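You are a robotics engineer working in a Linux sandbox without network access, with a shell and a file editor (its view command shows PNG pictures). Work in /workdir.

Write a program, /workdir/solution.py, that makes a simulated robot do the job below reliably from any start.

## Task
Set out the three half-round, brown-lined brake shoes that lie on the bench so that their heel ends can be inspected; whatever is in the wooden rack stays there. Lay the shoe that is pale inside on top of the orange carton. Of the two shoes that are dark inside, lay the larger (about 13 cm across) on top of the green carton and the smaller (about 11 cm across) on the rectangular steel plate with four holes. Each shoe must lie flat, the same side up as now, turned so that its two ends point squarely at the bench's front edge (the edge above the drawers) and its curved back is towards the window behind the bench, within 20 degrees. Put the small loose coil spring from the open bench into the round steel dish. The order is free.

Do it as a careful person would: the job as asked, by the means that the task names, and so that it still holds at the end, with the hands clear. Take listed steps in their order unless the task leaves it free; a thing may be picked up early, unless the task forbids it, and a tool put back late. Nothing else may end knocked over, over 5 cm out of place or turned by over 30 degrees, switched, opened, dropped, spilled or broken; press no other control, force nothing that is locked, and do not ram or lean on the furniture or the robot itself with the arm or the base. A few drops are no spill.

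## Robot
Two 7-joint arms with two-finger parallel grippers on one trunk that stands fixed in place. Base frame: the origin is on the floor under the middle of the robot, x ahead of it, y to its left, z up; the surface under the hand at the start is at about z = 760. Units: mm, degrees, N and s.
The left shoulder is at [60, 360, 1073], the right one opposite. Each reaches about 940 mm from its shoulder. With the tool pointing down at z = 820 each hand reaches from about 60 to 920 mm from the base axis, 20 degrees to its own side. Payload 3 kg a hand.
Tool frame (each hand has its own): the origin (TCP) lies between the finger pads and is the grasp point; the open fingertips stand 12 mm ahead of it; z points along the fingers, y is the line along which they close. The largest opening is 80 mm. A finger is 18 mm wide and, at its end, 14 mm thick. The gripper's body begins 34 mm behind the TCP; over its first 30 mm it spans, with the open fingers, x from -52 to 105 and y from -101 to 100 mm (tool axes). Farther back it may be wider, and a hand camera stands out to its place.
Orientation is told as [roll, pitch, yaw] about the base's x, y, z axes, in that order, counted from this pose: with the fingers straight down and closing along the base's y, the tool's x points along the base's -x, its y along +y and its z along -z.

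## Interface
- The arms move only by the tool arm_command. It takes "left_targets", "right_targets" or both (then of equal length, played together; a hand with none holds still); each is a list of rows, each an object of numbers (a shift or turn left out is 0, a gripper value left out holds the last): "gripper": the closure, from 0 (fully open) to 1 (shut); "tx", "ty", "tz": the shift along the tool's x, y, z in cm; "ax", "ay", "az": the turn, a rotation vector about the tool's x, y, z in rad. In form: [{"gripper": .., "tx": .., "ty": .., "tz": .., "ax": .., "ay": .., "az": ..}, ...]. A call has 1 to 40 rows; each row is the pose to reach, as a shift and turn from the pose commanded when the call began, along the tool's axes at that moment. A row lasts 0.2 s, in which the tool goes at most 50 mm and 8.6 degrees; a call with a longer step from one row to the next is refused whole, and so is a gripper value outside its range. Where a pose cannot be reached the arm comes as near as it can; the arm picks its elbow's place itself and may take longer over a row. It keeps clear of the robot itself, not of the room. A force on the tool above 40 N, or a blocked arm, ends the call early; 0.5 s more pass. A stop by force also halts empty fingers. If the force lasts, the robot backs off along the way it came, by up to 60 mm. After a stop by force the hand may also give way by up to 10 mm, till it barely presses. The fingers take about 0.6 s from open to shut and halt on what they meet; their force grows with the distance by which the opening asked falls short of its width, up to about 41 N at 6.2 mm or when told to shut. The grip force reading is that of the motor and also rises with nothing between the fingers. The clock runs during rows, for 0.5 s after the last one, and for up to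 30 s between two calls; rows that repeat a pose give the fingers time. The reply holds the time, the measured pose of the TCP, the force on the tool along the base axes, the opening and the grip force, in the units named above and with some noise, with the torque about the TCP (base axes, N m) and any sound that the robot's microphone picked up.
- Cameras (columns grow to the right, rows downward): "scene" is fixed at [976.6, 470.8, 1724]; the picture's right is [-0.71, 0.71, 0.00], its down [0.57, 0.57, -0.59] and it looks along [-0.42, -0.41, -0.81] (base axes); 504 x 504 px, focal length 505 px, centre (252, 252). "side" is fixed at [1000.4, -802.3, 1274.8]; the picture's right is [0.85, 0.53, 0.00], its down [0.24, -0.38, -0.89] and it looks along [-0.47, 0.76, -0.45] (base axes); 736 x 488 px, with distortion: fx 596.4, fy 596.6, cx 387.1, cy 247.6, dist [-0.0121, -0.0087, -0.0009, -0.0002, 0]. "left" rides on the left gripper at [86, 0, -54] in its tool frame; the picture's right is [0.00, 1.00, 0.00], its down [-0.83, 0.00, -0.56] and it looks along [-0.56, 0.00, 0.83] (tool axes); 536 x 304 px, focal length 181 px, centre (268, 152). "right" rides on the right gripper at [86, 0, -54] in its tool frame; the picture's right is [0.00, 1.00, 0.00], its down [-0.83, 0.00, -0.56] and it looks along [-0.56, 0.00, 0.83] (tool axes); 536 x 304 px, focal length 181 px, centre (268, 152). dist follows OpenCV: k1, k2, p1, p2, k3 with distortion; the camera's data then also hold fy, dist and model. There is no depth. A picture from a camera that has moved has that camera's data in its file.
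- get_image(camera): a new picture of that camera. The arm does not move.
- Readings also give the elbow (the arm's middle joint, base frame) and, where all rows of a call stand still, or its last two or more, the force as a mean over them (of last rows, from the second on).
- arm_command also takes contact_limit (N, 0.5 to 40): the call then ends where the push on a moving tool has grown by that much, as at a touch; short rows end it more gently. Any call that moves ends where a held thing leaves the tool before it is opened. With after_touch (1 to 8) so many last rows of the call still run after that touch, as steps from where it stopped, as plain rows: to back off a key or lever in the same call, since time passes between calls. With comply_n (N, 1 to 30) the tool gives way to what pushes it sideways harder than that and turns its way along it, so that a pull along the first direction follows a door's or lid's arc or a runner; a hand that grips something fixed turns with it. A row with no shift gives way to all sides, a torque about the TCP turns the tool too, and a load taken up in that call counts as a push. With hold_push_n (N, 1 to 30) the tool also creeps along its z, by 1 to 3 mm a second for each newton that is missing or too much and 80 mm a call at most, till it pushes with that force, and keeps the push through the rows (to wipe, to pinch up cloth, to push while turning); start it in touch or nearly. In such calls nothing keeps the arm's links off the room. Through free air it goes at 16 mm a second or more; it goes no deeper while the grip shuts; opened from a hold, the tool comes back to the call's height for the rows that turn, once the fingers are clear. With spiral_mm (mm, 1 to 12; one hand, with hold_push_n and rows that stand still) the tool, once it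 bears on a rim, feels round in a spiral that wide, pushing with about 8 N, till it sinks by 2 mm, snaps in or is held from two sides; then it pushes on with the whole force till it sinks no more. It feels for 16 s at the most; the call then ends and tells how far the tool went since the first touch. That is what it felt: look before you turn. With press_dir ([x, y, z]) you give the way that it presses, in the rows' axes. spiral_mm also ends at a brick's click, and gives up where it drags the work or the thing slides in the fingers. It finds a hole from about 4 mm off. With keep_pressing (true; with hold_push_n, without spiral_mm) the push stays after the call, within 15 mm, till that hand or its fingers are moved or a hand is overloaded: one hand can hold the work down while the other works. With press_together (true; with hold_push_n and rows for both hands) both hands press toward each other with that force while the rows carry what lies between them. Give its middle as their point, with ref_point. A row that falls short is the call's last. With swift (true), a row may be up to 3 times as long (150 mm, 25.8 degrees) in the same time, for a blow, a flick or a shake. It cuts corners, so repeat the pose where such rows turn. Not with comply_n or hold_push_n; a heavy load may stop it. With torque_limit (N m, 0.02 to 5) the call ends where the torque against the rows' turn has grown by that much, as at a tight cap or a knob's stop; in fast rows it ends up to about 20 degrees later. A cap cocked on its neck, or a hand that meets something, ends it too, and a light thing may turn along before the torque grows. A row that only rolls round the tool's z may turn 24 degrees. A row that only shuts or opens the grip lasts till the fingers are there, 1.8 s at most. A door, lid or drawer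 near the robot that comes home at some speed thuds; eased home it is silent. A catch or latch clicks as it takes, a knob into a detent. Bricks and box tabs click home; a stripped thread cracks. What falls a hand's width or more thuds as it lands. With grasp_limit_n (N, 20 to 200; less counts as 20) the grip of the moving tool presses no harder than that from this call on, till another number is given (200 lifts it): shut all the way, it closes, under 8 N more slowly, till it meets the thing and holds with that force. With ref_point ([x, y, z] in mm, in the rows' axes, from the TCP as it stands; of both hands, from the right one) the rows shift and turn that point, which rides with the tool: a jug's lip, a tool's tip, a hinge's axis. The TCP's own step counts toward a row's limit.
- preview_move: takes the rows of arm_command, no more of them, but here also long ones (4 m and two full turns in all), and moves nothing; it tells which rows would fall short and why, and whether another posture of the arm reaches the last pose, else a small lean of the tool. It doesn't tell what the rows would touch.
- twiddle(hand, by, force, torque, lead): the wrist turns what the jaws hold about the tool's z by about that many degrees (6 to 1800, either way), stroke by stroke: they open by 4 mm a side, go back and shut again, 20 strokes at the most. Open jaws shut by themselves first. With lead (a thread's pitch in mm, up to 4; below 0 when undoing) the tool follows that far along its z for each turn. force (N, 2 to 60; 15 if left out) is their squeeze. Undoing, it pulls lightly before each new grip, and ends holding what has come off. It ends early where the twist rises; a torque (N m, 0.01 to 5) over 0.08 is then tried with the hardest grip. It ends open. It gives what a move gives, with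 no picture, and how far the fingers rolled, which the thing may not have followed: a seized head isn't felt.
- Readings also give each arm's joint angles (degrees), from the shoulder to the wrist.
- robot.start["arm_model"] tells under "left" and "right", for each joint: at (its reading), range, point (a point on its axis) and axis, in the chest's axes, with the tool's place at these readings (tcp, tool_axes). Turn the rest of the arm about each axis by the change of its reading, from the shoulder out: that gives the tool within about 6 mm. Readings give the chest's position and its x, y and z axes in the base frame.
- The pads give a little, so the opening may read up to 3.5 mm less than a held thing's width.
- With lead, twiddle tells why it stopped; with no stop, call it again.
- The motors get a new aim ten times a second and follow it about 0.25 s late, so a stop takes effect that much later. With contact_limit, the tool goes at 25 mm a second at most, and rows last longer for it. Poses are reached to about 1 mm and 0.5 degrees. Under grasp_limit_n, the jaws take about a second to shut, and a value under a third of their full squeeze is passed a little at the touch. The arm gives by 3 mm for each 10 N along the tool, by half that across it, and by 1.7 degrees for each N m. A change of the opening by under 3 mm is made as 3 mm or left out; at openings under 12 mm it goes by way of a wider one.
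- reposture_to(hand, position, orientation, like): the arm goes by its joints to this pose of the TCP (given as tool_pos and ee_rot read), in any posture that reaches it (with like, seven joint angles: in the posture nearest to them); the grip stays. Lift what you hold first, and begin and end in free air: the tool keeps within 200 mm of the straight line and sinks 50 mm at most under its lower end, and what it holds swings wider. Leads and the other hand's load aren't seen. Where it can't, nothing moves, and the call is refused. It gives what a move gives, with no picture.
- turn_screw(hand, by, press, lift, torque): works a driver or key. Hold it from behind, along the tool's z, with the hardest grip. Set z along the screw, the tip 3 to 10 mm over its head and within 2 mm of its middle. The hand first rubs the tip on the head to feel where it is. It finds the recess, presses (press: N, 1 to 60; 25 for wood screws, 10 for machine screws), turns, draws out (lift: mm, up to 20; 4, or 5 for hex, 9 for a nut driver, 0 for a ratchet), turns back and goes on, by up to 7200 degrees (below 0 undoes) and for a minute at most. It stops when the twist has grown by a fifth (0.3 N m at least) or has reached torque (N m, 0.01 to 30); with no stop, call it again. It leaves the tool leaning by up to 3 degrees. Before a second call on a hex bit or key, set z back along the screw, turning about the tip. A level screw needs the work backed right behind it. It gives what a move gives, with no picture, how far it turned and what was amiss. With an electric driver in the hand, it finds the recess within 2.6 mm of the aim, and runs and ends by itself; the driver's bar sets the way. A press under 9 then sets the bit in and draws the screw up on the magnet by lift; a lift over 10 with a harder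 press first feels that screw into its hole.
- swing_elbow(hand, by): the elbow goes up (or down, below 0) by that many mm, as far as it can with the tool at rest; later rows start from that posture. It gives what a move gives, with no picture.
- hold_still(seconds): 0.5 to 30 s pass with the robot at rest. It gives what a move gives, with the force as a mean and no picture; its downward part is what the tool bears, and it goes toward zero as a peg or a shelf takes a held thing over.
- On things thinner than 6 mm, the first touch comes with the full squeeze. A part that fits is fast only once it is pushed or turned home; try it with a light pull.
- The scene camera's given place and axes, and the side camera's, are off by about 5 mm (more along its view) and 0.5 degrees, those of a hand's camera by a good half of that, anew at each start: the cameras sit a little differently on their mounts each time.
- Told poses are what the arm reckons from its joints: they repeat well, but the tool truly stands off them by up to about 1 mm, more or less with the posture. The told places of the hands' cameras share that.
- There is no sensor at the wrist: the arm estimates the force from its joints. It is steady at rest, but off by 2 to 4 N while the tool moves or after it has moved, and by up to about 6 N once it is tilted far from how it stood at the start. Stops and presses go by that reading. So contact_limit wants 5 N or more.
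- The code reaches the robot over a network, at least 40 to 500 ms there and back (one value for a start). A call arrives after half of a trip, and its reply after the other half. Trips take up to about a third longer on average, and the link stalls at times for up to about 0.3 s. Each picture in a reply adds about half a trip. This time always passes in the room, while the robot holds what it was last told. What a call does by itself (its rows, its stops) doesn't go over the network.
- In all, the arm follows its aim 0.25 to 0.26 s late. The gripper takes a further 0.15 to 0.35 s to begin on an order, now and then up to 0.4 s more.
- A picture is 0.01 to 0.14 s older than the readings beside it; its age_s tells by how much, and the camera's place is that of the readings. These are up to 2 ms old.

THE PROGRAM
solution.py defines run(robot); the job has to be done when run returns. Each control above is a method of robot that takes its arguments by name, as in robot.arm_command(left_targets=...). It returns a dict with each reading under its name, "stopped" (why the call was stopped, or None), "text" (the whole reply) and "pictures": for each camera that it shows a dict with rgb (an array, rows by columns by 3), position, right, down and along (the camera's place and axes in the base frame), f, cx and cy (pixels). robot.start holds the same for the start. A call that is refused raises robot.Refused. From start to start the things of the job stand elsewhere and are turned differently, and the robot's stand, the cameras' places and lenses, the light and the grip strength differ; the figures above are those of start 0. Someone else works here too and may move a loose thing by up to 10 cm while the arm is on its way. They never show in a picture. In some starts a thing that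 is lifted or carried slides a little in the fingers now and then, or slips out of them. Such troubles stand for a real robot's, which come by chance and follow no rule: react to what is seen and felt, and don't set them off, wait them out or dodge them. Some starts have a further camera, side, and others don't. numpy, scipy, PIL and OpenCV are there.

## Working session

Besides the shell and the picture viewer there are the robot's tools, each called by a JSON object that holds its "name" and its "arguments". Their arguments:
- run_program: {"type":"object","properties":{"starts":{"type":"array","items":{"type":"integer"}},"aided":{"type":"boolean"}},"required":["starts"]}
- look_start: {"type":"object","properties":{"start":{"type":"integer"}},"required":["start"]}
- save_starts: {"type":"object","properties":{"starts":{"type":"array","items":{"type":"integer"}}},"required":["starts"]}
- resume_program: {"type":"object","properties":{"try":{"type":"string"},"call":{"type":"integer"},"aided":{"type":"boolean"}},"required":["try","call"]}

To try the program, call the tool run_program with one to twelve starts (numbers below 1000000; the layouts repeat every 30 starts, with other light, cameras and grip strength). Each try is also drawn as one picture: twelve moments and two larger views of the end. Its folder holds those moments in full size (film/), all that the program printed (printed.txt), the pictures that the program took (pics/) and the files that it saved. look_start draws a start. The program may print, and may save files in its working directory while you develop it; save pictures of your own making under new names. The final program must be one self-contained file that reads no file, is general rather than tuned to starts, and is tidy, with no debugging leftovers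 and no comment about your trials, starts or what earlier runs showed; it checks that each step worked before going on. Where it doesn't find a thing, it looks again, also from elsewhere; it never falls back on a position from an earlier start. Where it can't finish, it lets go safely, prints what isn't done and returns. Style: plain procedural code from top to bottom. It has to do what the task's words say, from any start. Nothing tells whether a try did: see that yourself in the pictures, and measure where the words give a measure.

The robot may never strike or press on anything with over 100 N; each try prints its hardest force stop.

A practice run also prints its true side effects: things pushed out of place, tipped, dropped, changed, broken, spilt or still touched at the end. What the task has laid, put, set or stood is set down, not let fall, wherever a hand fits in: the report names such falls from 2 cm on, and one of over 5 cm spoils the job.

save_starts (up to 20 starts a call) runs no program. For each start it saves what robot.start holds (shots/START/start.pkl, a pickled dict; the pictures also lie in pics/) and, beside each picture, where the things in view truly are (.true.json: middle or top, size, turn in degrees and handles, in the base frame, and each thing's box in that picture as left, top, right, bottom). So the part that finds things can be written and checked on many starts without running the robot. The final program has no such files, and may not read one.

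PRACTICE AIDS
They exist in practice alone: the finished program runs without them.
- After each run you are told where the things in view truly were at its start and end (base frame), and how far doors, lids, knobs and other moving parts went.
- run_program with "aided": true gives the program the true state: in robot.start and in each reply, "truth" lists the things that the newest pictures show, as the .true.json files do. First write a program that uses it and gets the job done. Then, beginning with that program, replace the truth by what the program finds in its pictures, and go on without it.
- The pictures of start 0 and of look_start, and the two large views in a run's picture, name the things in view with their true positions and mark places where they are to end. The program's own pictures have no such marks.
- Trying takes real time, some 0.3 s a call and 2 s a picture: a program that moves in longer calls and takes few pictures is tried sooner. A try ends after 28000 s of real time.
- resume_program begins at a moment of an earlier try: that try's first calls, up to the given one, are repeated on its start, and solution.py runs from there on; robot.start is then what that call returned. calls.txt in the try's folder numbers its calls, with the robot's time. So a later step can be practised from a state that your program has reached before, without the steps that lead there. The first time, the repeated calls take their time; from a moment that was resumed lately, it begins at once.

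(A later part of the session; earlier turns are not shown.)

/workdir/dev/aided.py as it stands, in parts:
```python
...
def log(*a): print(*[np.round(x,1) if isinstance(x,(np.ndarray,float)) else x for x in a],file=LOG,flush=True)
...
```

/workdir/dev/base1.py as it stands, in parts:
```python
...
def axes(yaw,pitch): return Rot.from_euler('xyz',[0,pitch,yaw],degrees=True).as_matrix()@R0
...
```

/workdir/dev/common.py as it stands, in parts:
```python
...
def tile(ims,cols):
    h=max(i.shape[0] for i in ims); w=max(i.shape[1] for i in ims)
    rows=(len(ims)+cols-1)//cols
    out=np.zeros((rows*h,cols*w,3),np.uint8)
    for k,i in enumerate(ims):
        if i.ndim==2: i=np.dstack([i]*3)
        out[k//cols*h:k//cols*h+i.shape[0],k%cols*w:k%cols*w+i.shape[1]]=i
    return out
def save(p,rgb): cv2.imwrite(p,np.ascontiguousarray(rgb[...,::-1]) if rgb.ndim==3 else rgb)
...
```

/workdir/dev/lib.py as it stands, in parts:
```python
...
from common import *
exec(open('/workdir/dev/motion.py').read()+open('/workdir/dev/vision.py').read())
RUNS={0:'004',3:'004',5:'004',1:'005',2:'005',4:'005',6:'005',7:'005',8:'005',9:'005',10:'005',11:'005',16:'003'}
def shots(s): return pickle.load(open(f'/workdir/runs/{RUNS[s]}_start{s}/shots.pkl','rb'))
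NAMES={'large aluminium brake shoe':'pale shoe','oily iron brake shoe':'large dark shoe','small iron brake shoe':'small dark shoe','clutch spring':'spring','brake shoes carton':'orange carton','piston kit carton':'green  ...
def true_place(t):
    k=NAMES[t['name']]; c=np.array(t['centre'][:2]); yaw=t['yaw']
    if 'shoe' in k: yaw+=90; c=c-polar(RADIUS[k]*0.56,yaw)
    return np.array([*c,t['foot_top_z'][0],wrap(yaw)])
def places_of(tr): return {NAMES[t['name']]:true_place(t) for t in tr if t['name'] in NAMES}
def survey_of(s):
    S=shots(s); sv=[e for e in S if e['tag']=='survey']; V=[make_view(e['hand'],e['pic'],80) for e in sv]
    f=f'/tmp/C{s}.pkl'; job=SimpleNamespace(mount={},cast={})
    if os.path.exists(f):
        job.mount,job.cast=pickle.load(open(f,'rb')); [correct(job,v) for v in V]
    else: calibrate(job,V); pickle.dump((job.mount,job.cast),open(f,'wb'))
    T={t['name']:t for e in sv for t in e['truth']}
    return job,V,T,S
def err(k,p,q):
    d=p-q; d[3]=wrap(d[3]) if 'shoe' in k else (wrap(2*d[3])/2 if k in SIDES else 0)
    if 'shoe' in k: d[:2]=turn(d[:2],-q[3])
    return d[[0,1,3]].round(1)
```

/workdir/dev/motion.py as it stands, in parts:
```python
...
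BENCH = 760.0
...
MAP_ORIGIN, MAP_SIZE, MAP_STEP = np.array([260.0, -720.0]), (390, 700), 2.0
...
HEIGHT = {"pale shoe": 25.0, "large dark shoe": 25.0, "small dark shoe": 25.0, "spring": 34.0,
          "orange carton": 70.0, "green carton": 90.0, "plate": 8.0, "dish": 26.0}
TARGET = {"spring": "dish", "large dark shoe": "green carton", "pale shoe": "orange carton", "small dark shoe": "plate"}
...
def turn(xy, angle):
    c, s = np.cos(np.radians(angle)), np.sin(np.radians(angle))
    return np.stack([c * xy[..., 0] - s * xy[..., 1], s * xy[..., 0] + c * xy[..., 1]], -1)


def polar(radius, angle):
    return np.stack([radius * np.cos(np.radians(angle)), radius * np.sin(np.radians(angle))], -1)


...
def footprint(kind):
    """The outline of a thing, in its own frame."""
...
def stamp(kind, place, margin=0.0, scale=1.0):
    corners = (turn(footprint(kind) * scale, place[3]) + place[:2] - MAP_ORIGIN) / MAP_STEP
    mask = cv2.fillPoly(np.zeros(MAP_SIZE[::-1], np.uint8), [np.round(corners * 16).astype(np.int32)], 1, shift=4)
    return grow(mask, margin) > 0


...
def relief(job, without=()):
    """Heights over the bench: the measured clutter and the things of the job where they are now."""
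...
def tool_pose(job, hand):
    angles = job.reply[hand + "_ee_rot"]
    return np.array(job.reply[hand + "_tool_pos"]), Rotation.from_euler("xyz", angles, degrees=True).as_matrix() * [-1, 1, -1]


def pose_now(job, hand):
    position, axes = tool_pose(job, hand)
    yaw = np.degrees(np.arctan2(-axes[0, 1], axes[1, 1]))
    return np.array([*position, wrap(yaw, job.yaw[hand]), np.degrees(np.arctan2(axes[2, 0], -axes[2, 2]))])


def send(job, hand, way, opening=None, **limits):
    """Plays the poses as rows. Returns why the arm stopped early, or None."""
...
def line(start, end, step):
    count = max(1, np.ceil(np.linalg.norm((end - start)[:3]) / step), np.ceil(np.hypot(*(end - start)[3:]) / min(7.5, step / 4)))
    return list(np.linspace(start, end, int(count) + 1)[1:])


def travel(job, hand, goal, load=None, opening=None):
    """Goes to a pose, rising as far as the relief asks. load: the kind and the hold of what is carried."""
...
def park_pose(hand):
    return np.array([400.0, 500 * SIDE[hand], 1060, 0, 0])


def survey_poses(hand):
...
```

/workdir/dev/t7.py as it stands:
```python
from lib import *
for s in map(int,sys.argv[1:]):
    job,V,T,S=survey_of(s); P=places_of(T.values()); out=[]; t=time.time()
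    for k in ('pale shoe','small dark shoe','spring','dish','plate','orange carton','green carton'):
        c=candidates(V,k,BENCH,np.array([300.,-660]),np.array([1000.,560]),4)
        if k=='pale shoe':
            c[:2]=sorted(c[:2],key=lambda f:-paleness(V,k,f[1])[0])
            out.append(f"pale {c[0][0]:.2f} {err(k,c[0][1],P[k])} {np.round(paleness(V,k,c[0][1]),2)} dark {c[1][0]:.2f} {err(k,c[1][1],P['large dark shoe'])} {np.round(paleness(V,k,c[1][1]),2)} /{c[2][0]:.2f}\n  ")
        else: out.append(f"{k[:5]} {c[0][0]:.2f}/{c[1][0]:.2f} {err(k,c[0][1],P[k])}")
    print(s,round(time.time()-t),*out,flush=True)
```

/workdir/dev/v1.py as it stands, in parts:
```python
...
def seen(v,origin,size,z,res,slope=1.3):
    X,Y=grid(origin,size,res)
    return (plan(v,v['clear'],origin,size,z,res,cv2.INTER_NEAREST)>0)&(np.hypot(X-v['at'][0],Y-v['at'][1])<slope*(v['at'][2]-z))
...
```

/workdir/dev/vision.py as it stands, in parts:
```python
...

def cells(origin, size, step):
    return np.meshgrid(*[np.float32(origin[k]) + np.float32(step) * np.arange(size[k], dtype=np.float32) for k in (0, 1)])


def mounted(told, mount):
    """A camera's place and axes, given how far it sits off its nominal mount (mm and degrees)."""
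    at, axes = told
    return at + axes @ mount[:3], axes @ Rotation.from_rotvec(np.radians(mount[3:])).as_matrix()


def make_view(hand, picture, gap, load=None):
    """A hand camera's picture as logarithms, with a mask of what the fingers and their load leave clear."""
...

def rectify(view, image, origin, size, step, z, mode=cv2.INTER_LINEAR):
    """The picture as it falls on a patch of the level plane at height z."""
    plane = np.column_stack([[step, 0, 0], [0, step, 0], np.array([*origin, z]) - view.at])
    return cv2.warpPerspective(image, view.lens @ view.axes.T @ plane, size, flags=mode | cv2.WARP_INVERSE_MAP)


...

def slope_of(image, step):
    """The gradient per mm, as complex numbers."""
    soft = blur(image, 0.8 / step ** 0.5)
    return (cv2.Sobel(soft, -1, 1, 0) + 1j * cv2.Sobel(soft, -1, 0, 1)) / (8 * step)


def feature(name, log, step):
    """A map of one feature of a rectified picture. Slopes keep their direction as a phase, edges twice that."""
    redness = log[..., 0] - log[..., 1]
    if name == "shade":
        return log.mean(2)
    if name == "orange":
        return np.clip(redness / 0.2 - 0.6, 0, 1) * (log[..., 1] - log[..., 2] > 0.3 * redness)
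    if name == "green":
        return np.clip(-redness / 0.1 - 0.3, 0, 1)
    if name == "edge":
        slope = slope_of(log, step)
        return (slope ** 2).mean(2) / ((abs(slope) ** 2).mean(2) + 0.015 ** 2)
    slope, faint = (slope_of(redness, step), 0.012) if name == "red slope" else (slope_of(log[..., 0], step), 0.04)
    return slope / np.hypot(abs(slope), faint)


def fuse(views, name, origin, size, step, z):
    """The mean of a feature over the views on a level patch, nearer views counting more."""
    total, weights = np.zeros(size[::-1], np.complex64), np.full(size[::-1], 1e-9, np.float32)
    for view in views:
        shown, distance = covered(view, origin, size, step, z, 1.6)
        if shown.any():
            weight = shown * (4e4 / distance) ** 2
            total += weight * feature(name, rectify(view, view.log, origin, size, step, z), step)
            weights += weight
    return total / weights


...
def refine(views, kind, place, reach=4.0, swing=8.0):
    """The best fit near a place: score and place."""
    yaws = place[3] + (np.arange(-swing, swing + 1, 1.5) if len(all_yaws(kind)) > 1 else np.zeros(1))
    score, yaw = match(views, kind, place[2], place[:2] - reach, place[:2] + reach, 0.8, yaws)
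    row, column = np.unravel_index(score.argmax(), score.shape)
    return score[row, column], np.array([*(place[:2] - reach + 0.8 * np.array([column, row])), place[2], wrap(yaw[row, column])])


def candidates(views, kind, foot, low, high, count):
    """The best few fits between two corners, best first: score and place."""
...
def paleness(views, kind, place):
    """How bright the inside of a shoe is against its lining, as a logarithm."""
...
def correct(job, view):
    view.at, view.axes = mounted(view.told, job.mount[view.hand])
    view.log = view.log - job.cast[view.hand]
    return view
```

View /workdir/dev/a.png

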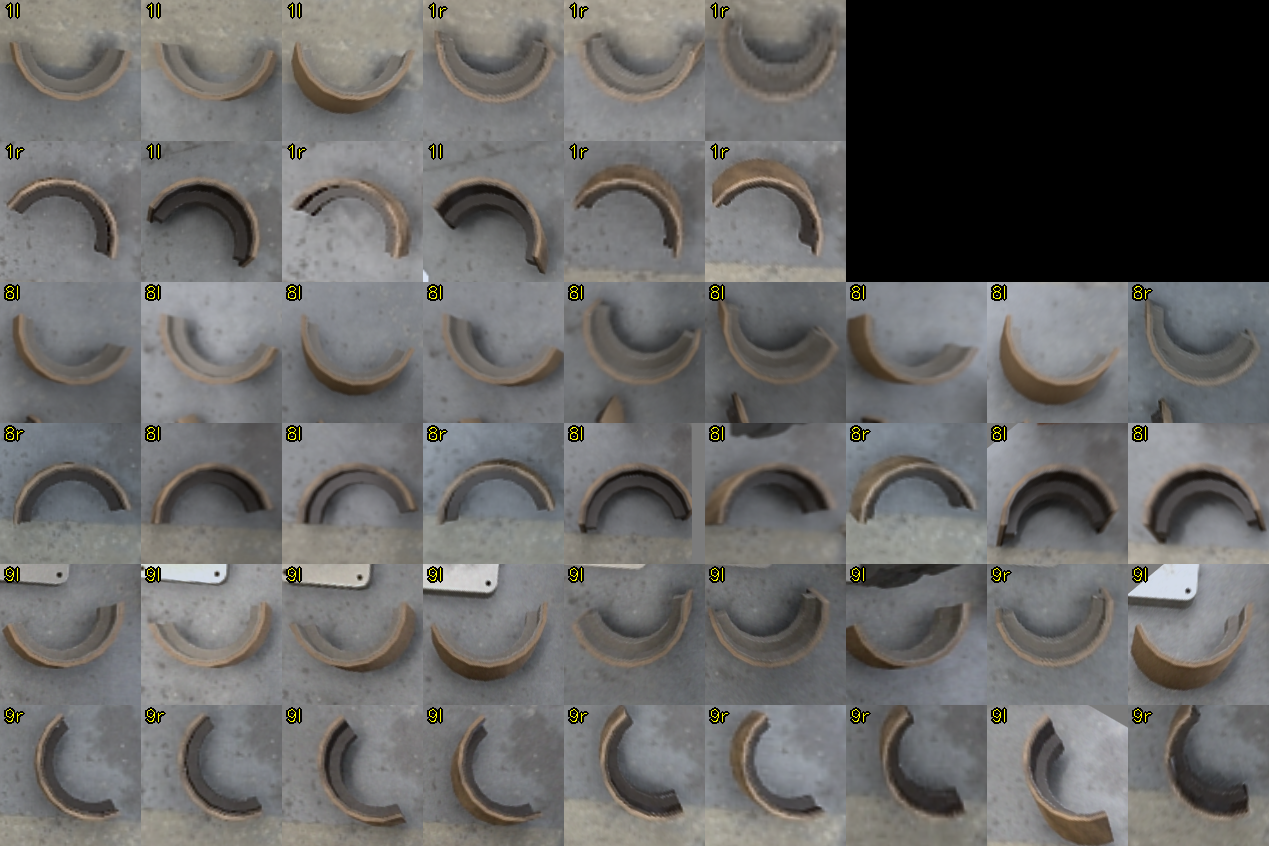

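```bash
cd /workdir/dev; python3 - <<'E'
s=open('vision.py').read()
a=s.index('    if name == "edge":\n        slope = slope_of(log'); b=s.index('def fuse')
s=s[:a]+'''    around = np.ones((2 * int(3.3 / step) + 1,) * 2, np.uint8)
    if name == "edge":
        slope = slope_of(log, step) ** 2
        return slope.mean(2) / (cv2.dilate(abs(slope).mean(2), around) ** 0.5 * abs(slope).mean(2) ** 0.5 + 0.015 ** 2)
    image, faint = (np.exp(log[..., 0]) - np.exp(log[..., 1]), 0.012) if name == "red slope" else (log[..., 0], 0.04)
    slope = slope_of(image, step)
    return slope / np.hypot(cv2.dilate(abs(slope), around), faint)


'''+s[b:]
open('vision.py','w').write(s)
E
cat > both.sh <<'E'
(OMP_NUM_THREADS=1 python3 $1 0 1 2 3 4 5 6 > /tmp/o1 2>&1 & OMP_NUM_THREADS=1 python3 $1 7 8 9 10 11 16 > /tmp/o2 2>&1; wait); cat /tmp/o1 /tmp/o2 | sed -E 's/\[ +/[/g; s/ +\]/]/g; s/  +/ /g'
E
sed -i "s/{err(k,c\[0\]\[1\],P\[k\])}\")$/{abs(err(k,c[0][1],P[k])).max()}\")/; s/\\\\n  \")/\")/" t7.py; bash both.sh t7.py
```

```text
0 32 pale 0.64 [1.6 0.5 0.] [-0.18 -0.1] dark 0.61 [2.2 -0.6 1.5] [-0.48 -0.36] /0.30 small 0.57/0.44 2.0 sprin 0.36/0.17 1.2 dish 0.43/0.17 0.8 plate 0.73/0.30 1.4 orang 0.76/0.62 0.5 green 0.69/0.55 1.0
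1 39 pale 0.70 [0.7 -1.1 -3.] [-0.1 -0.05] dark 0.54 [1.9 0.9 -0.5] [-0.65 -0.6] /0.32 small 0.60/0.43 1.2 sprin 0.42/0.18 1.0 dish 0.42/0.20 0.4 plate 0.73/0.31 0.8 orang 0.77/0.57 0.4 green 0.66/0.52 0.5
2 39 pale 0.70 [2.4 -0.5 -1.5] [-0.19 -0.1] dark 0.55 [1.9 -0.4 0.] [-0.63 -0.4] /0.33 small 0.63/0.45 2.3 sprin 0.37/0.22 1.0 dish 0.44/0.20 1.2 plate 0.71/0.30 0.8 orang 0.78/0.64 1.2 green 0.65/0.51 1.6
3 40 pale 0.68 [1.4 0.9 -0.5] [-0.1 -0.05] dark 0.61 [2.4 -0.1 -0.5] [-0.42 -0.38] /0.33 small 0.60/0.46 1.9 sprin 0.35/0.16 2.0 dish 0.45/0.21 0.8 plate 0.69/0.29 1.8 orang 0.80/0.63 0.8 green 0.69/0.51 0.6
4 29 pale 0.62 [1.5 0.5 1.5] [-0.12 -0.04] dark 0.60 [2. 0. 1.] [-0.42 -0.37] /0.34 small 0.57/0.50 3.0 sprin 0.38/0.17 1.0 dish 0.46/0.21 1.2 plate 0.71/0.31 1.2 orang 0.80/0.62 0.6 green 0.70/0.54 1.8
5 28 pale 0.67 [1.4 -0.6 0.] [-0.1 -0.03] dark 0.61 [1.1 -0.5 0.5] [-0.43 -0.39] /0.30 small 0.56/0.48 2.1 sprin 0.45/0.17 1.0 dish 0.45/0.21 1.0 plate 0.75/0.31 0.2 orang 0.82/0.63 1.4 green 0.67/0.53 1.0
6 26 pale 0.70 [2.2 -0.1 0.] [-0.17 -0.04] dark 0.62 [2. -0.7 1.5] [-0.45 -0.4] /0.30 small 0.57/0.46 2.7 sprin 0.40/0.17 0.0 dish 0.47/0.20 0.2 plate 0.74/0.30 0.5 orang 0.79/0.62 0.5 green 0.76/0.58 1.6
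7 33 pale 0.63 [2.7 0.4 1.] [-0.24 -0.16] dark 0.58 [2.3 -1.8 2.5] [-0.56 -0.37] /0.34 small 0.60/0.43 1.8 sprin 0.36/0.17 1.8 dish 0.41/0.17 1.4 plate 0.74/0.30 0.8 orang 0.81/0.63 0.8 green 0.69/0.54 1.6
8 39 pale 0.71 [2.3 -0. -0.5] [-0.08 -0.03] dark 0.52 [0.8 -0.3 0.5] [-0.45 -0.53] /0.33 small 0.62/0.46 2.0 sprin 0.45/0.15 1.0 dish 0.48/0.22 0.4 plate 0.73/0.31 0.4 orang 0.76/0.60 0.8 green 0.75/0.60 0.8
9 40 pale 0.70 [3.1 0.9 0.5] [-0.13 -0.03] dark 0.58 [2.8 -1.4 2.5] [-0.43 -0.34] /0.31 small 0.60/0.45 3.5 sprin 0.36/0.19 1.0 dish 0.42/0.19 1.6 plate 0.71/0.29 1.2 orang 0.78/0.61 1.4 green 0.70/0.55 1.0
10 40 pale 0.66 [2.1 -1.5 -0.5] [-0.12 -0.06] dark 0.51 [0.9 0.1 0.] [-0.52 -0.48] /0.32 small 0.58/0.46 2.3 sprin 0.43/0.18 0.8 dish 0.51/0.22 2.0 plate 0.79/0.33 1.0 orang 0.80/0.63 1.0 green 0.69/0.53 1.4
11 29 pale 0.65 [2.2 1.1 0.] [-0.1 -0.03] dark 0.59 [1. -0.7 2.] [-0.41 -0.34] /0.30 small 0.53/0.44 3.5 sprin 0.36/0.17 1.0 dish 0.45/0.22 0.4 plate 0.67/0.30 1.2 orang 0.73/0.58 0.8 green 0.72/0.59 0.8
16 26 pale 0.66 [2.6 -0.9 -0.5] [-0.1 -0.05] dark 0.58 [1.3 -0.8 -0.5] [-0.54 -0.45] /0.32 small 0.56/0.47 1.6 sprin 0.28/0.16 1.0 dish 0.49/0.23 2.4 plate 0.71/0.30 1.2 orang 0.81/0.63 0.2 green 0.67/0.52 1.0
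```

```bash
cd /workdir/dev; sed -i 's/RADIUS\[k\]\*0.56/(RADIUS[k]*0.56-1.7)/' lib.py; cat > t9.py <<'E'
from lib import *
R=[]
for s in map(int,sys.argv[1:]):
    if s==16: continue
    job,V,T,S=survey_of(s); P=places_of(T.values())
    for e in S:
        if e['tag']=='survey': continue
        P.update(places_of(e['truth'])); k=e['kind']; tilt={NAMES[t['name']]:t['tilt'] for t in e['truth'] if t['name'] in NAMES}
        load=None
        if e['tag'] in('carry','over'):
            if e['gap']<10: continue
            pos,ax=e['tool']; o=footprint(k); load=(np.column_stack([turn(o,P[k][3])+P[k][:2],np.full(len(o),P[k][2])])-pos)@ax
        v=correct(job,make_view(e['hand'],e['pic'],e['gap'],load))
        ks=[k] if e['tag'] in('look','hover','down','up') else [k,TARGET[k]] if e['tag']=='check' else [TARGET[k]] if load is not None else []
        for q in ks:
            if tilt.get(q,99)>5: continue
            p=P[q]; c=candidates([v],q,p[2],p[:2]-100,p[:2]+100,3)
            near=[f for f in c if np.hypot(*(f[1]-p)[:2])<7]; far=[f for f in c if np.hypot(*(f[1]-p)[:2])>=7]
            f=near[0] if near else refine([v],q,p)
            R.append((s,e['tag'],q,f[0],far[0][0] if far else 0,*err(q,f[1],p),*(paleness([v],q,f[1]) if 'shoe' in q else (0,0))))
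pickle.dump(R,open(f'/tmp/R{sys.argv[1]}.pkl','wb'))
E
cat > t9b.py <<'E'
import pickle,numpy as np,collections
G=collections.defaultdict(list)
for r in pickle.load(open('/tmp/R0.pkl','rb'))+pickle.load(open('/tmp/R7.pkl','rb')): G[r[2],r[1]].append((r[0],*r[3:]))
for k in sorted(G):
    a=np.array(G[k]); print(f'{k[0][:7]:7} {k[1]:5} n{len(a)} true {a[:,1].min():.2f} {np.median(a[:,1]):.2f} false {np.median(a[:,2]):.2f} {a[:,2].max():.2f} margin {(a[:,1]-a[:,2]).min():.2f} err {np.hypot(a[:,3],a[:,4]).max():.1f} {abs(a[:,5]).max():.1f}',f'pale {a[:,6].min():.2f} {a[:,6].max():.2f}' if 'shoe' in k[0] else '',a[a[:,1]<a[:,2]+0.02,0].astype(int))
E
time bash both.sh t9.py; python3 t9b.py
```

```text
dish    carry n10 true 0.34 0.40 false 0.16 0.20 margin 0.17 err 2.5 0.0  []
dish    check n10 true 0.44 0.46 false 0.18 0.22 margin 0.24 err 1.8 0.0  []
dish    over  n10 true 0.23 0.33 false 0.15 0.19 margin 0.12 err 2.5 0.0  []
green c carry n12 true 0.33 0.36 false 0.37 0.47 margin -0.05 err 6.4 90.0  [ 0  1  2  3  5  6  8  9 11]
green c check n12 true 0.45 0.52 false 0.44 0.48 margin 0.04 err 2.3 2.0  []
green c over  n12 true 0.23 0.26 false 0.31 0.39 margin -0.07 err 6.2 3.5  [ 0  1  2  3  4  5  6  7  8  9 10 11]
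large d check n12 true 0.35 0.55 false 0.33 0.38 margin 0.02 err 5.7 8.0 pale -0.75 0.03 []
large d down  n14 true 0.09 0.27 false 0.14 0.28 margin -0.05 err 4.0 89.0 pale -0.34 0.00 [ 5  8 10]
large d hover n14 true 0.34 0.50 false 0.23 0.27 margin 0.11 err 3.2 51.5 pale -0.90 -0.42 []
large d look  n14 true 0.45 0.55 false 0.28 0.34 margin 0.18 err 2.3 3.5 pale -0.79 -0.39 []
large d up    n12 true 0.34 0.50 false 0.29 0.30 margin 0.05 err 2.3 37.0 pale -0.90 -0.32 []
orange  carry n11 true 0.28 0.45 false 0.40 0.44 margin -0.01 err 4.9 1.0  [ 3  6 10 11]
orange  check n11 true 0.71 0.74 false 0.53 0.58 margin 0.13 err 1.8 1.0  []
orange  over  n11 true 0.27 0.36 false 0.32 0.40 margin -0.02 err 5.8 1.0  [ 3  6  9 10 11]
pale sh check n11 true 0.60 0.70 false 0.33 0.51 margin 0.19 err 1.8 3.5 pale -0.33 -0.11 []
pale sh down  n14 true 0.03 0.32 false 0.14 0.24 margin -0.08 err 4.1 93.0 pale -0.20 0.04 [0 5 7]
pale sh hover n14 true 0.40 0.66 false 0.22 0.27 margin 0.23 err 2.3 23.5 pale -0.42 0.01 []
pale sh look  n14 true 0.66 0.73 false 0.28 0.32 margin 0.38 err 2.3 3.0 pale -0.34 -0.01 []
pale sh up    n11 true 0.41 0.62 false 0.40 0.45 margin 0.11 err 2.5 44.5 pale -0.42 -0.04 []
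plate   carry n11 true 0.25 0.44 false 0.25 0.32 margin 0.05 err 1.6 1.0  []
plate   check n11 true 0.54 0.62 false 0.27 0.34 margin 0.29 err 1.6 1.0  []
plate   over  n11 true 0.27 0.31 false 0.21 0.30 margin -0.00 err 1.6 1.0  [ 9 11]
small d check n11 true 0.57 0.60 false 0.27 0.43 margin 0.14 err 1.8 5.0 pale -0.94 -0.47 []
small d down  n19 true 0.00 0.30 false 0.16 0.28 margin -0.13 err 5.1 74.0 pale -0.88 0.00 [ 1  1  2 10]
small d hover n19 true 0.31 0.64 false 0.22 0.29 margin 0.12 err 3.3 32.0 pale -0.79 -0.29 []
small d look  n19 true 0.55 0.64 false 0.27 0.31 margin 0.28 err 1.6 6.0 pale -0.79 -0.26 []
small d up    n11 true 0.38 0.61 false 0.25 0.40 margin 0.13 err 2.5 44.5 pale -1.03 -0.32 []
spring  check n10 true 0.31 0.41 false 0.23 0.30 margin 0.08 err 2.2 0.0  []
spring  down  n13 true 0.00 0.00 false 0.19 0.24 margin -0.24 err 5.7 0.0  [ 0  1  2  3  4  5  7  8 10 11]
spring  hover n15 true 0.29 0.45 false 0.19 0.28 margin 0.13 err 2.2 0.0  []
spring  look  n15 true 0.23 0.47 false 0.20 0.32 margin 0.01 err 2.2 0.0  [2]
spring  up    n10 true 0.37 0.45 false 0.17 0.22 margin 0.16 err 2.2 0.0  []
real	1m56.180s
user	3m13.019s
sys	0m0.322s
```

```bash
cd /workdir; cat > dev/sv.py <<'E'
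import pickle
def run(robot):
    job=SimpleNamespace(robot=robot,reply=robot.start,model=robot.start['arm_model'],chest=np.array(robot.start['chest position']),yaw={'left':0.,'right':0.},heading=0.,places={},shots=[])
    job.clutter=np.zeros(MAP_SIZE[::-1],np.float32)
    def snap(hand,tag):
        r=robot.get_image(camera=hand); job.shots.append(dict(tag=tag,kind=None,hand=hand,pic=r['pictures'][hand],truth=r.get('truth'),tool=tool_pose(job,hand),gap=80))
    travel(job,'left',park_pose('left'))
    for hand in ('right','left'):
        for p in survey_poses(hand):
            p=np.array(p,float); send(job,hand,line(pose_now(job,hand),p,42)); snap(hand,'survey')
            q=p+np.r_[polar(36 if hand=='left' else 45,p[3]+90),0,0,0]; send(job,hand,line(pose_now(job,hand),q,25)); snap(hand,'second')
        travel(job,hand,park_pose(hand))
    pickle.dump(job.shots,open('shots.pkl','wb'))
E
cat dev/motion.py dev/sv.py > solution.py
```

```text
(no output)
```

{"name": "run_program", "arguments": {"starts": [14,16,17], "aided": true}}

```text
start 14: the program ran to its end; ended at 135 s after 119 calls; force stops 0; side effects: none; picture: runs/006_start14/film.png
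truly, at the start (base frame, mm): large aluminium brake shoe middle [518.0, 60.0, 772.0], turned -86.0 degrees; brake shoes carton middle [479.0, -504.0, 795.0], turned 17.0 degrees; oily iron brake shoe middle [557.0, -118.0, 772.0], turned -24.0 degrees; piston kit carton middle [737.0, -587.0, 805.0], turned 75.0 degrees; small iron brake shoe middle [510.0, 211.0, 772.0], turned -5.0 degrees; sump plate middle [630.0, 15.0, 764.0], turned 111.0 degrees; clutch spring middle [429.0, 206.0, 777.0], turned 115.0 degrees; steel parts dish middle [720.0, 240.0, 773.0], turned -90.0 degrees; short black screwdriver middle [819.0, 364.0, 771.0], turned 21.0 degrees; dark oily rag middle [736.0, 447.0, 770.0], its own corners [[699.0, 493.0, 769.0], [711.0, 404.0, 760.0], [821.0, 394.0, 760.0], [801.0, 488.0, 760.0]], 56% lying open; thrust plate middle [700.0, -240.0, 763.0], turned -90.0 degrees; long red screwdriver middle [965.0, 402.0, 770.0], turned 41.0 degrees; piston middle [740.0, -20.0, 782.0], turned -90.0 degrees; drive sprocket middle [720.0, -120.0, 764.0], turned -90.0 degrees; carton flap middle [878.0, 512.0, 784.0], turned to -0.0 degrees (shut 0.0, open 150.0); small screw carton middle [878.0, 512.0, 772.0], turned -90.0 degrees
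truly, at the end (base frame, mm): large aluminium brake shoe middle [518.0, 60.0, 772.0], turned -86.0 degrees; brake shoes carton middle [479.0, -504.0, 795.0], turned 17.0 degrees; oily iron brake shoe middle [557.0, -118.0, 772.0], turned -24.0 degrees; piston kit carton middle [737.0, -587.0, 805.0], turned 75.0 degrees; small iron brake shoe middle [510.0, 211.0, 772.0], turned -5.0 degrees; sump plate middle [630.0, 15.0, 764.0], turned 111.0 degrees; clutch spring middle [429.0, 206.0, 777.0], turned 115.0 degrees; steel parts dish middle [720.0, 240.0, 773.0], turned -90.0 degrees; dark oily rag middle [736.0, 447.0, 770.0], its own corners [[699.0, 493.0, 769.0], [711.0, 404.0, 760.0], [821.0, 394.0, 760.0], [801.0, 488.0, 760.0]], 56% lying open
truly, parts that move: carton flap turns from 0 (shut) to 150 (open) degrees: -0 at the start, -0 to -0 on the way, -0 at the end; degreaser spray bottle trigger turns from 0 (shut) to 20 (open) degrees: -0 at the start, -0 to -0 on the way, -0 at the end

start 16: the program ran to its end; ended at 116 s after 119 calls; force stops 0; side effects: none; picture: runs/006_start16/film.png
truly, at the start (base frame, mm): large aluminium brake shoe middle [517.0, 236.0, 772.0], turned 73.0 degrees; brake shoes carton middle [501.0, -360.0, 795.0], turned -64.0 degrees; oily iron brake shoe middle [547.0, 17.0, 772.0], turned 129.0 degrees; piston kit carton middle [696.0, -338.0, 805.0], turned 129.0 degrees; small iron brake shoe middle [532.0, 388.0, 772.0], turned 121.0 degrees; sump plate middle [864.0, 282.0, 764.0], turned -96.0 degrees; clutch spring middle [806.0, 181.0, 777.0], turned 52.0 degrees; steel parts dish middle [677.0, 276.0, 773.0], turned 144.0 degrees; thrust plate middle [700.0, -140.0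, 763.0], turned -90.0 degrees; drive sprocket middle [720.0, -20.0, 764.0], turned -90.0 degrees; piston middle [740.0, 80.0, 782.0], turned -90.0 degrees; short black screwdriver middle [819.0, 464.0, 771.0], turned 21.0 degrees
truly, at the end (base frame, mm): large aluminium brake shoe middle [517.0, 236.0, 772.0], turned 73.0 degrees; brake shoes carton middle [501.0, -360.0, 795.0], turned -64.0 degrees; oily iron brake shoe middle [547.0, 17.0, 772.0], turned 129.0 degrees; piston kit carton middle [696.0, -338.0, 805.0], turned 129.0 degrees; small iron brake shoe middle [532.0, 388.0, 772.0], turned 121.0 degrees; sump plate middle [864.0, 282.0, 764.0], turned -96.0 degrees; clutch spring middle [806.0, 181.0, 777.0], turned 52.0 degrees; steel parts dish middle [677.0, 276.0, 773.0], turned 144.0 degrees; dark oily rag middle [736.0, 547.0, 770.0], its own corners [[699.0, 593.0, 769.0], [711.0, 504.0, 760.0], [821.0, 495.0, 760.0], [801.0, 588.0, 760.0]], 56% lying open
truly, parts that move: degreaser spray bottle trigger turns from 0 (shut) to 20 (open) degrees: -0 at the start, -0 to -0 on the way, -0 at the end; alternator pulley turns from 0 (shut) to 360 (open) degrees: -0 at the start, -0 to -0 on the way, -0 at the end; carton flap turns from 0 (shut) to 150 (open) degrees: -0 at the start, -0 to -0 on the way, -0 at the end

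start 17: the program ran to its end; ended at 155 s after 119 calls; force stops 0; side effects: none; picture: runs/006_start17/film.png
truly, at the start (base frame, mm): large aluminium brake shoe middle [467.0, 147.0, 772.0], turned -113.0 degrees; brake shoes carton middle [516.0, -353.0, 795.0], turned 150.0 degrees; oily iron brake shoe middle [472.0, 3.0, 772.0], turned -6.0 degrees; piston kit carton middle [663.0, -556.0, 805.0], turned -105.0 degrees; small iron brake shoe middle [481.0, 416.0, 772.0], turned 126.0 degrees; sump plate middle [782.0, 145.0, 764.0], turned 92.0 degrees; clutch spring middle [565.0, 441.0, 777.0], turned -92.0 degrees; steel parts dish middle [656.0, 264.0, 773.0], turned 81.0 degrees; thrust plate middle [650.0, -190.0, 763.0], turned -90.0 degrees; drive sprocket middle [670.0, -70.0, 764.0], turned -90.0 degrees; piston middle [690.0, 30.0, 782.0], turned -90.0 degrees; short black screwdriver middle [769.0, 414.0, 771.0], turned 21.0 degrees; grease tin middle [840.0, -310.0, 780.0], turned -90.0 degrees; club hammer middle [877.0, -86.0, 778.0], turned -132.0 degrees; dark oily rag middle [686.0, 497.0, 770.0], its own corners [[649.0, 543.0, 769.0], [661.0, 454.0, 760.0], [771.0, 445.0, 760.0], [751.0, 538.0, 760.0]], 56% lying open; long red screwdriver middle [915.0, 452.0, 770.0], turned 41.0 degrees
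truly, at the end (base frame, mm): large aluminium brake shoe middle [467.0, 147.0, 772.0], turned -113.0 degrees; brake shoes carton middle [516.0, -353.0, 795.0], turned 150.0 degrees; oily iron brake shoe middle [472.0, 3.0, 772.0], turned -6.0 degrees; piston kit carton middle [663.0, -556.0, 805.0], turned -105.0 degrees; small iron brake shoe middle [481.0, 416.0, 772.0], turned 126.0 degrees; sump plate middle [782.0, 145.0, 764.0], turned 92.0 degrees; clutch spring middle [565.0, 441.0, 777.0], turned -92.0 degrees; steel parts dish middle [656.0, 264.0, 773.0], turned 81.0 degrees; dark oily rag middle [686.0, 497.0, 770.0], its own corners [[649.0, 543.0, 769.0], [661.0, 454.0, 760.0], [771.0, 445.0, 760.0], [751.0, 538.0, 760.0]], 56% lying open; short black screwdriver middle [769.0, 414.0, 771.0], turned 21.0 degrees
truly, parts that move: degreaser spray bottle trigger turns from 0 (shut) to 20 (open) degrees: -0 at the start, -0 to -0 on the way, -0 at the end; carton flap turns from 0 (shut) to 150 (open) degrees: -0 at the start, -0 to -0 on the way, -0 at the end
```

```bash
cd /workdir/dev; python3 - <<'E'
s=open('vision.py').read()
a=s.index('def cells'); b=s.index('def mounted')
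s=s[:a]+s[b:]
a=s.index('def rectify'); b=s.index('def slope_of')
s=s[:a]+'''def rectify(view, image, origin, size, step, z, yaw=0.0, mode=cv2.INTER_LINEAR):
    """The picture as it falls on a patch of the level plane at height z."""
    plane = np.column_stack([[*polar(step, yaw), 0], [*polar(step, yaw + 90), 0], np.array([*origin, z]) - view.at])
    return cv2.warpPerspective(image, view.lens @ view.axes.T @ plane, size, flags=mode | cv2.WARP_INVERSE_MAP)


def covered(view, origin, size, step, z, slope, yaw=0.0):
    """Where the view shows that patch, no more obliquely than slope, and the squared distance to there."""
    x, y = [np.float32(start + step * np.arange(count)) for start, count in zip(turn(origin - view.at[:2], -yaw), size)]
    aside, above = x ** 2 + y[:, None] ** 2, np.float32(view.at[2] - z)
    clear = rectify(view, view.clear, origin, size, step, z, yaw, cv2.INTER_NEAREST) > 0
    return clear & (aside < (slope * above) ** 2) & (above > 0), aside + above ** 2


'''+s[b:]
s+='''

def stereo_points(first, second):
    """Points of the scene from two views side by side."""
    base = (second.at - first.at)[:2]
    length, yaw, above = np.hypot(*base), np.degrees(np.arctan2(base[1], base[0])), first.at[2] - BENCH
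    step = above / 190
    patch = (first.at[:2] - turn(np.array([360.0, 270]) * step, yaw), (660, 540), step, BENCH)
    greys = [np.uint8(np.clip(128 + 110 * rectify(view, view.log.mean(2), *patch, yaw), 0, 255)) for view in (first, second)]
    shown = [cv2.erode(np.uint8(covered(view, *patch, 1.35, yaw)[0]), np.ones((7, 7))) > 0 for view in (first, second)]
    matcher = cv2.StereoSGBM_create(minDisparity=-24, numDisparities=96, blockSize=5, P1=200, P2=1200, disp12MaxDiff=1,
                                    uniquenessRatio=15, speckleWindowSize=80, speckleRange=1, mode=cv2.STEREO_SGBM_MODE_HH)
    shift = matcher.compute(*greys) / 16
    rows, columns = np.nonzero(shown[0] & (shift > -length / step + 1) & (shift >= -24))
    shift = shift[rows, columns]
    both = shown[1][rows, np.clip(np.round(columns - shift).astype(int), 0, patch[1][0] - 1)]
    on_bench = np.column_stack([patch[0] + turn(np.column_stack([columns, rows]) * step, yaw), np.full(len(rows), BENCH)])
    return (first.at + (on_bench - first.at) * (length / (length + shift * step))[:, None])[both]


def pair_heights(first, second):
    points = stereo_points(first, second)
    cell = np.round((points[:, :2] - MAP_ORIGIN) / MAP_STEP).astype(int)
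    inside = ((cell >= 0) & (cell < MAP_SIZE)).all(1)
    heights = np.full(MAP_SIZE[::-1], -1000, np.float32)
    np.maximum.at(heights, (cell[inside, 1], cell[inside, 0]), points[inside, 2] - BENCH)
    return heights
'''
open('vision.py','w').write(s)
s=open('lib.py').read()
s=s.replace("16:'003'","14:'006',16:'006',17:'006'")
open('lib.py','w').write(s)
E
rm /tmp/C16.pkl; cat > t10.py <<'E'
from lib import *
def col(H): 
    c=cv2.applyColorMap(np.clip(np.sqrt(np.clip(H,0,None)/280)*255,0,255).astype(np.uint8),cv2.COLORMAP_TURBO)[...,::-1].copy(); c[H<-20]=90; c[H<-990]=0; return c[::-1]
if __name__=='__main__':
  ims=[]
  for s in (14,16,17):
    job,V,T,S=survey_of(s); W=[correct(job,make_view(e['hand'],e['pic'],80)) for e in S if e['tag']=='second']
    t=time.time(); H=np.array([pair_heights(a,b) for a,b in zip(V,W)]); print(time.time()-t); np.save(f'/tmp/H{s}.npy',H)
    H=np.sort([cv2.morphologyEx(h,cv2.MORPH_CLOSE,np.ones((3,3))) for h in H],0)
    ims.append(col(H[-2]))
    if s==17: ims.append(col(H[-1]))
  save('a.png',tile(ims,4))
E
python3 t10.py
```

```text
3.465791702270508
3.486340284347534
3.4642140865325928
```

View /workdir/dev/a.png

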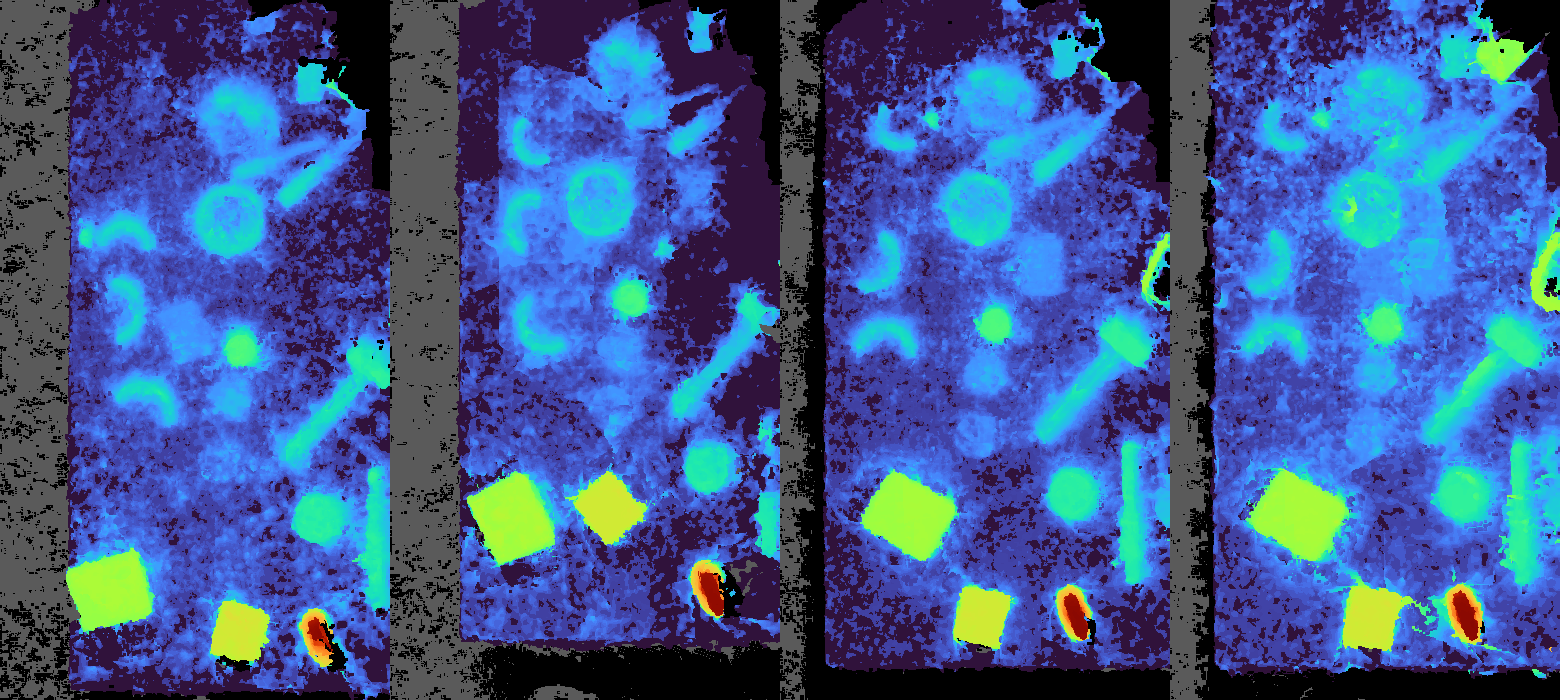

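```bash
cd /workdir/dev; python3 - <<'E'
s=open('vision.py').read()
s=s.replace('''    shift = shift[rows, columns]
    both''','''    shift = shift[rows, columns]
    both''')
a=s.index('def pair_heights')
s=s[:a]+'''def height_map(pairs):
    """Heights over the bench from stereo pairs; -1000 where nothing was seen."""
    maps = np.full((len(pairs), *MAP_SIZE[::-1]), -1000, np.float32)
    for heights, pair in zip(maps, pairs):
        points = stereo_points(*pair) - [*MAP_ORIGIN, BENCH]
        level = abs(points[:, 2]) < 10
        if level.sum() > 2000:
            terms = np.column_stack([points[:, :2] / 100, np.ones(len(points))])
            points[:, 2] -= terms @ least_squares(lambda tilt: terms[level][::40] @ tilt - points[level, 2][::40], np.zeros(3), loss="cauchy").x
        cell = np.round(points[:, :2] / MAP_STEP).astype(int)
        inside = ((cell >= 0) & (cell < MAP_SIZE)).all(1)
        np.maximum.at(heights, (cell[inside, 1], cell[inside, 0]), points[inside, 2])
        heights[:] = cv2.morphologyEx(heights, cv2.MORPH_CLOSE, np.ones((3, 3)))
    maps.sort(0)
    middle = np.take_along_axis(maps, -1 - (maps > -1000).sum(0, keepdims=True) // 2, 0)[0]
    return cv2.medianBlur(np.where(maps[-2] > 22, maps[-2], middle), 5)


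def chart(job, heights):
    """Keeps what stands on the bench apart from the things of the job, where the bench is bare, and how it is turned."""
    top = cv2.morphologyEx(np.uint8(heights > -10), cv2.MORPH_OPEN, np.ones((9, 9))) > 0
    job.clutter = np.where(heights > 4.5, heights, 0)
    for kind, place in job.places.items():
        job.clutter[stamp(kind, place, 4) | (stamp(kind, place, 18) & (heights < HEIGHT[kind] + 8))] = 0
    job.bare = top & (job.clutter == 0)
    rows = np.flatnonzero(top.any(1))
    front = top[rows].argmax(1)
    slant, _ = least_squares(lambda line: line[0] * (rows - rows.mean()) + line[1] - front, [0, np.median(front)], loss="cauchy").x
    job.heading = -np.degrees(np.arctan(slant))
'''
open('vision.py','w').write(s)
E
cat > t10.py <<'E'
from lib import *
def col(H): 
    c=cv2.applyColorMap(np.clip(np.sqrt(np.clip(H,0,None)/280)*255,0,255).astype(np.uint8),cv2.COLORMAP_TURBO)[...,::-1].copy(); c[H<-20]=90; c[H<-990]=0; return c[::-1]
if __name__=='__main__':
  ims=[]
  for s in (14,16,17):
    job,V,T,S=survey_of(s); W=[correct(job,make_view(e['hand'],e['pic'],80)) for e in S if e['tag']=='second']
    t=time.time(); H=height_map(list(zip(V,W))); job.places=places_of(T.values()); chart(job,H); print(time.time()-t,job.heading)
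    if s==16: ims.append(col(H))
    c=col(relief(job)); c[(job.bare&(relief(job)==0))[::-1]]=200; ims.append(c)
  save('a.png',tile(ims,4))
E
python3 t10.py
```

```text
4.350663185119629 -0.05259227930389574
4.6602349281311035 0.12528066807012012
4.407150745391846 -0.12104849503674145
```

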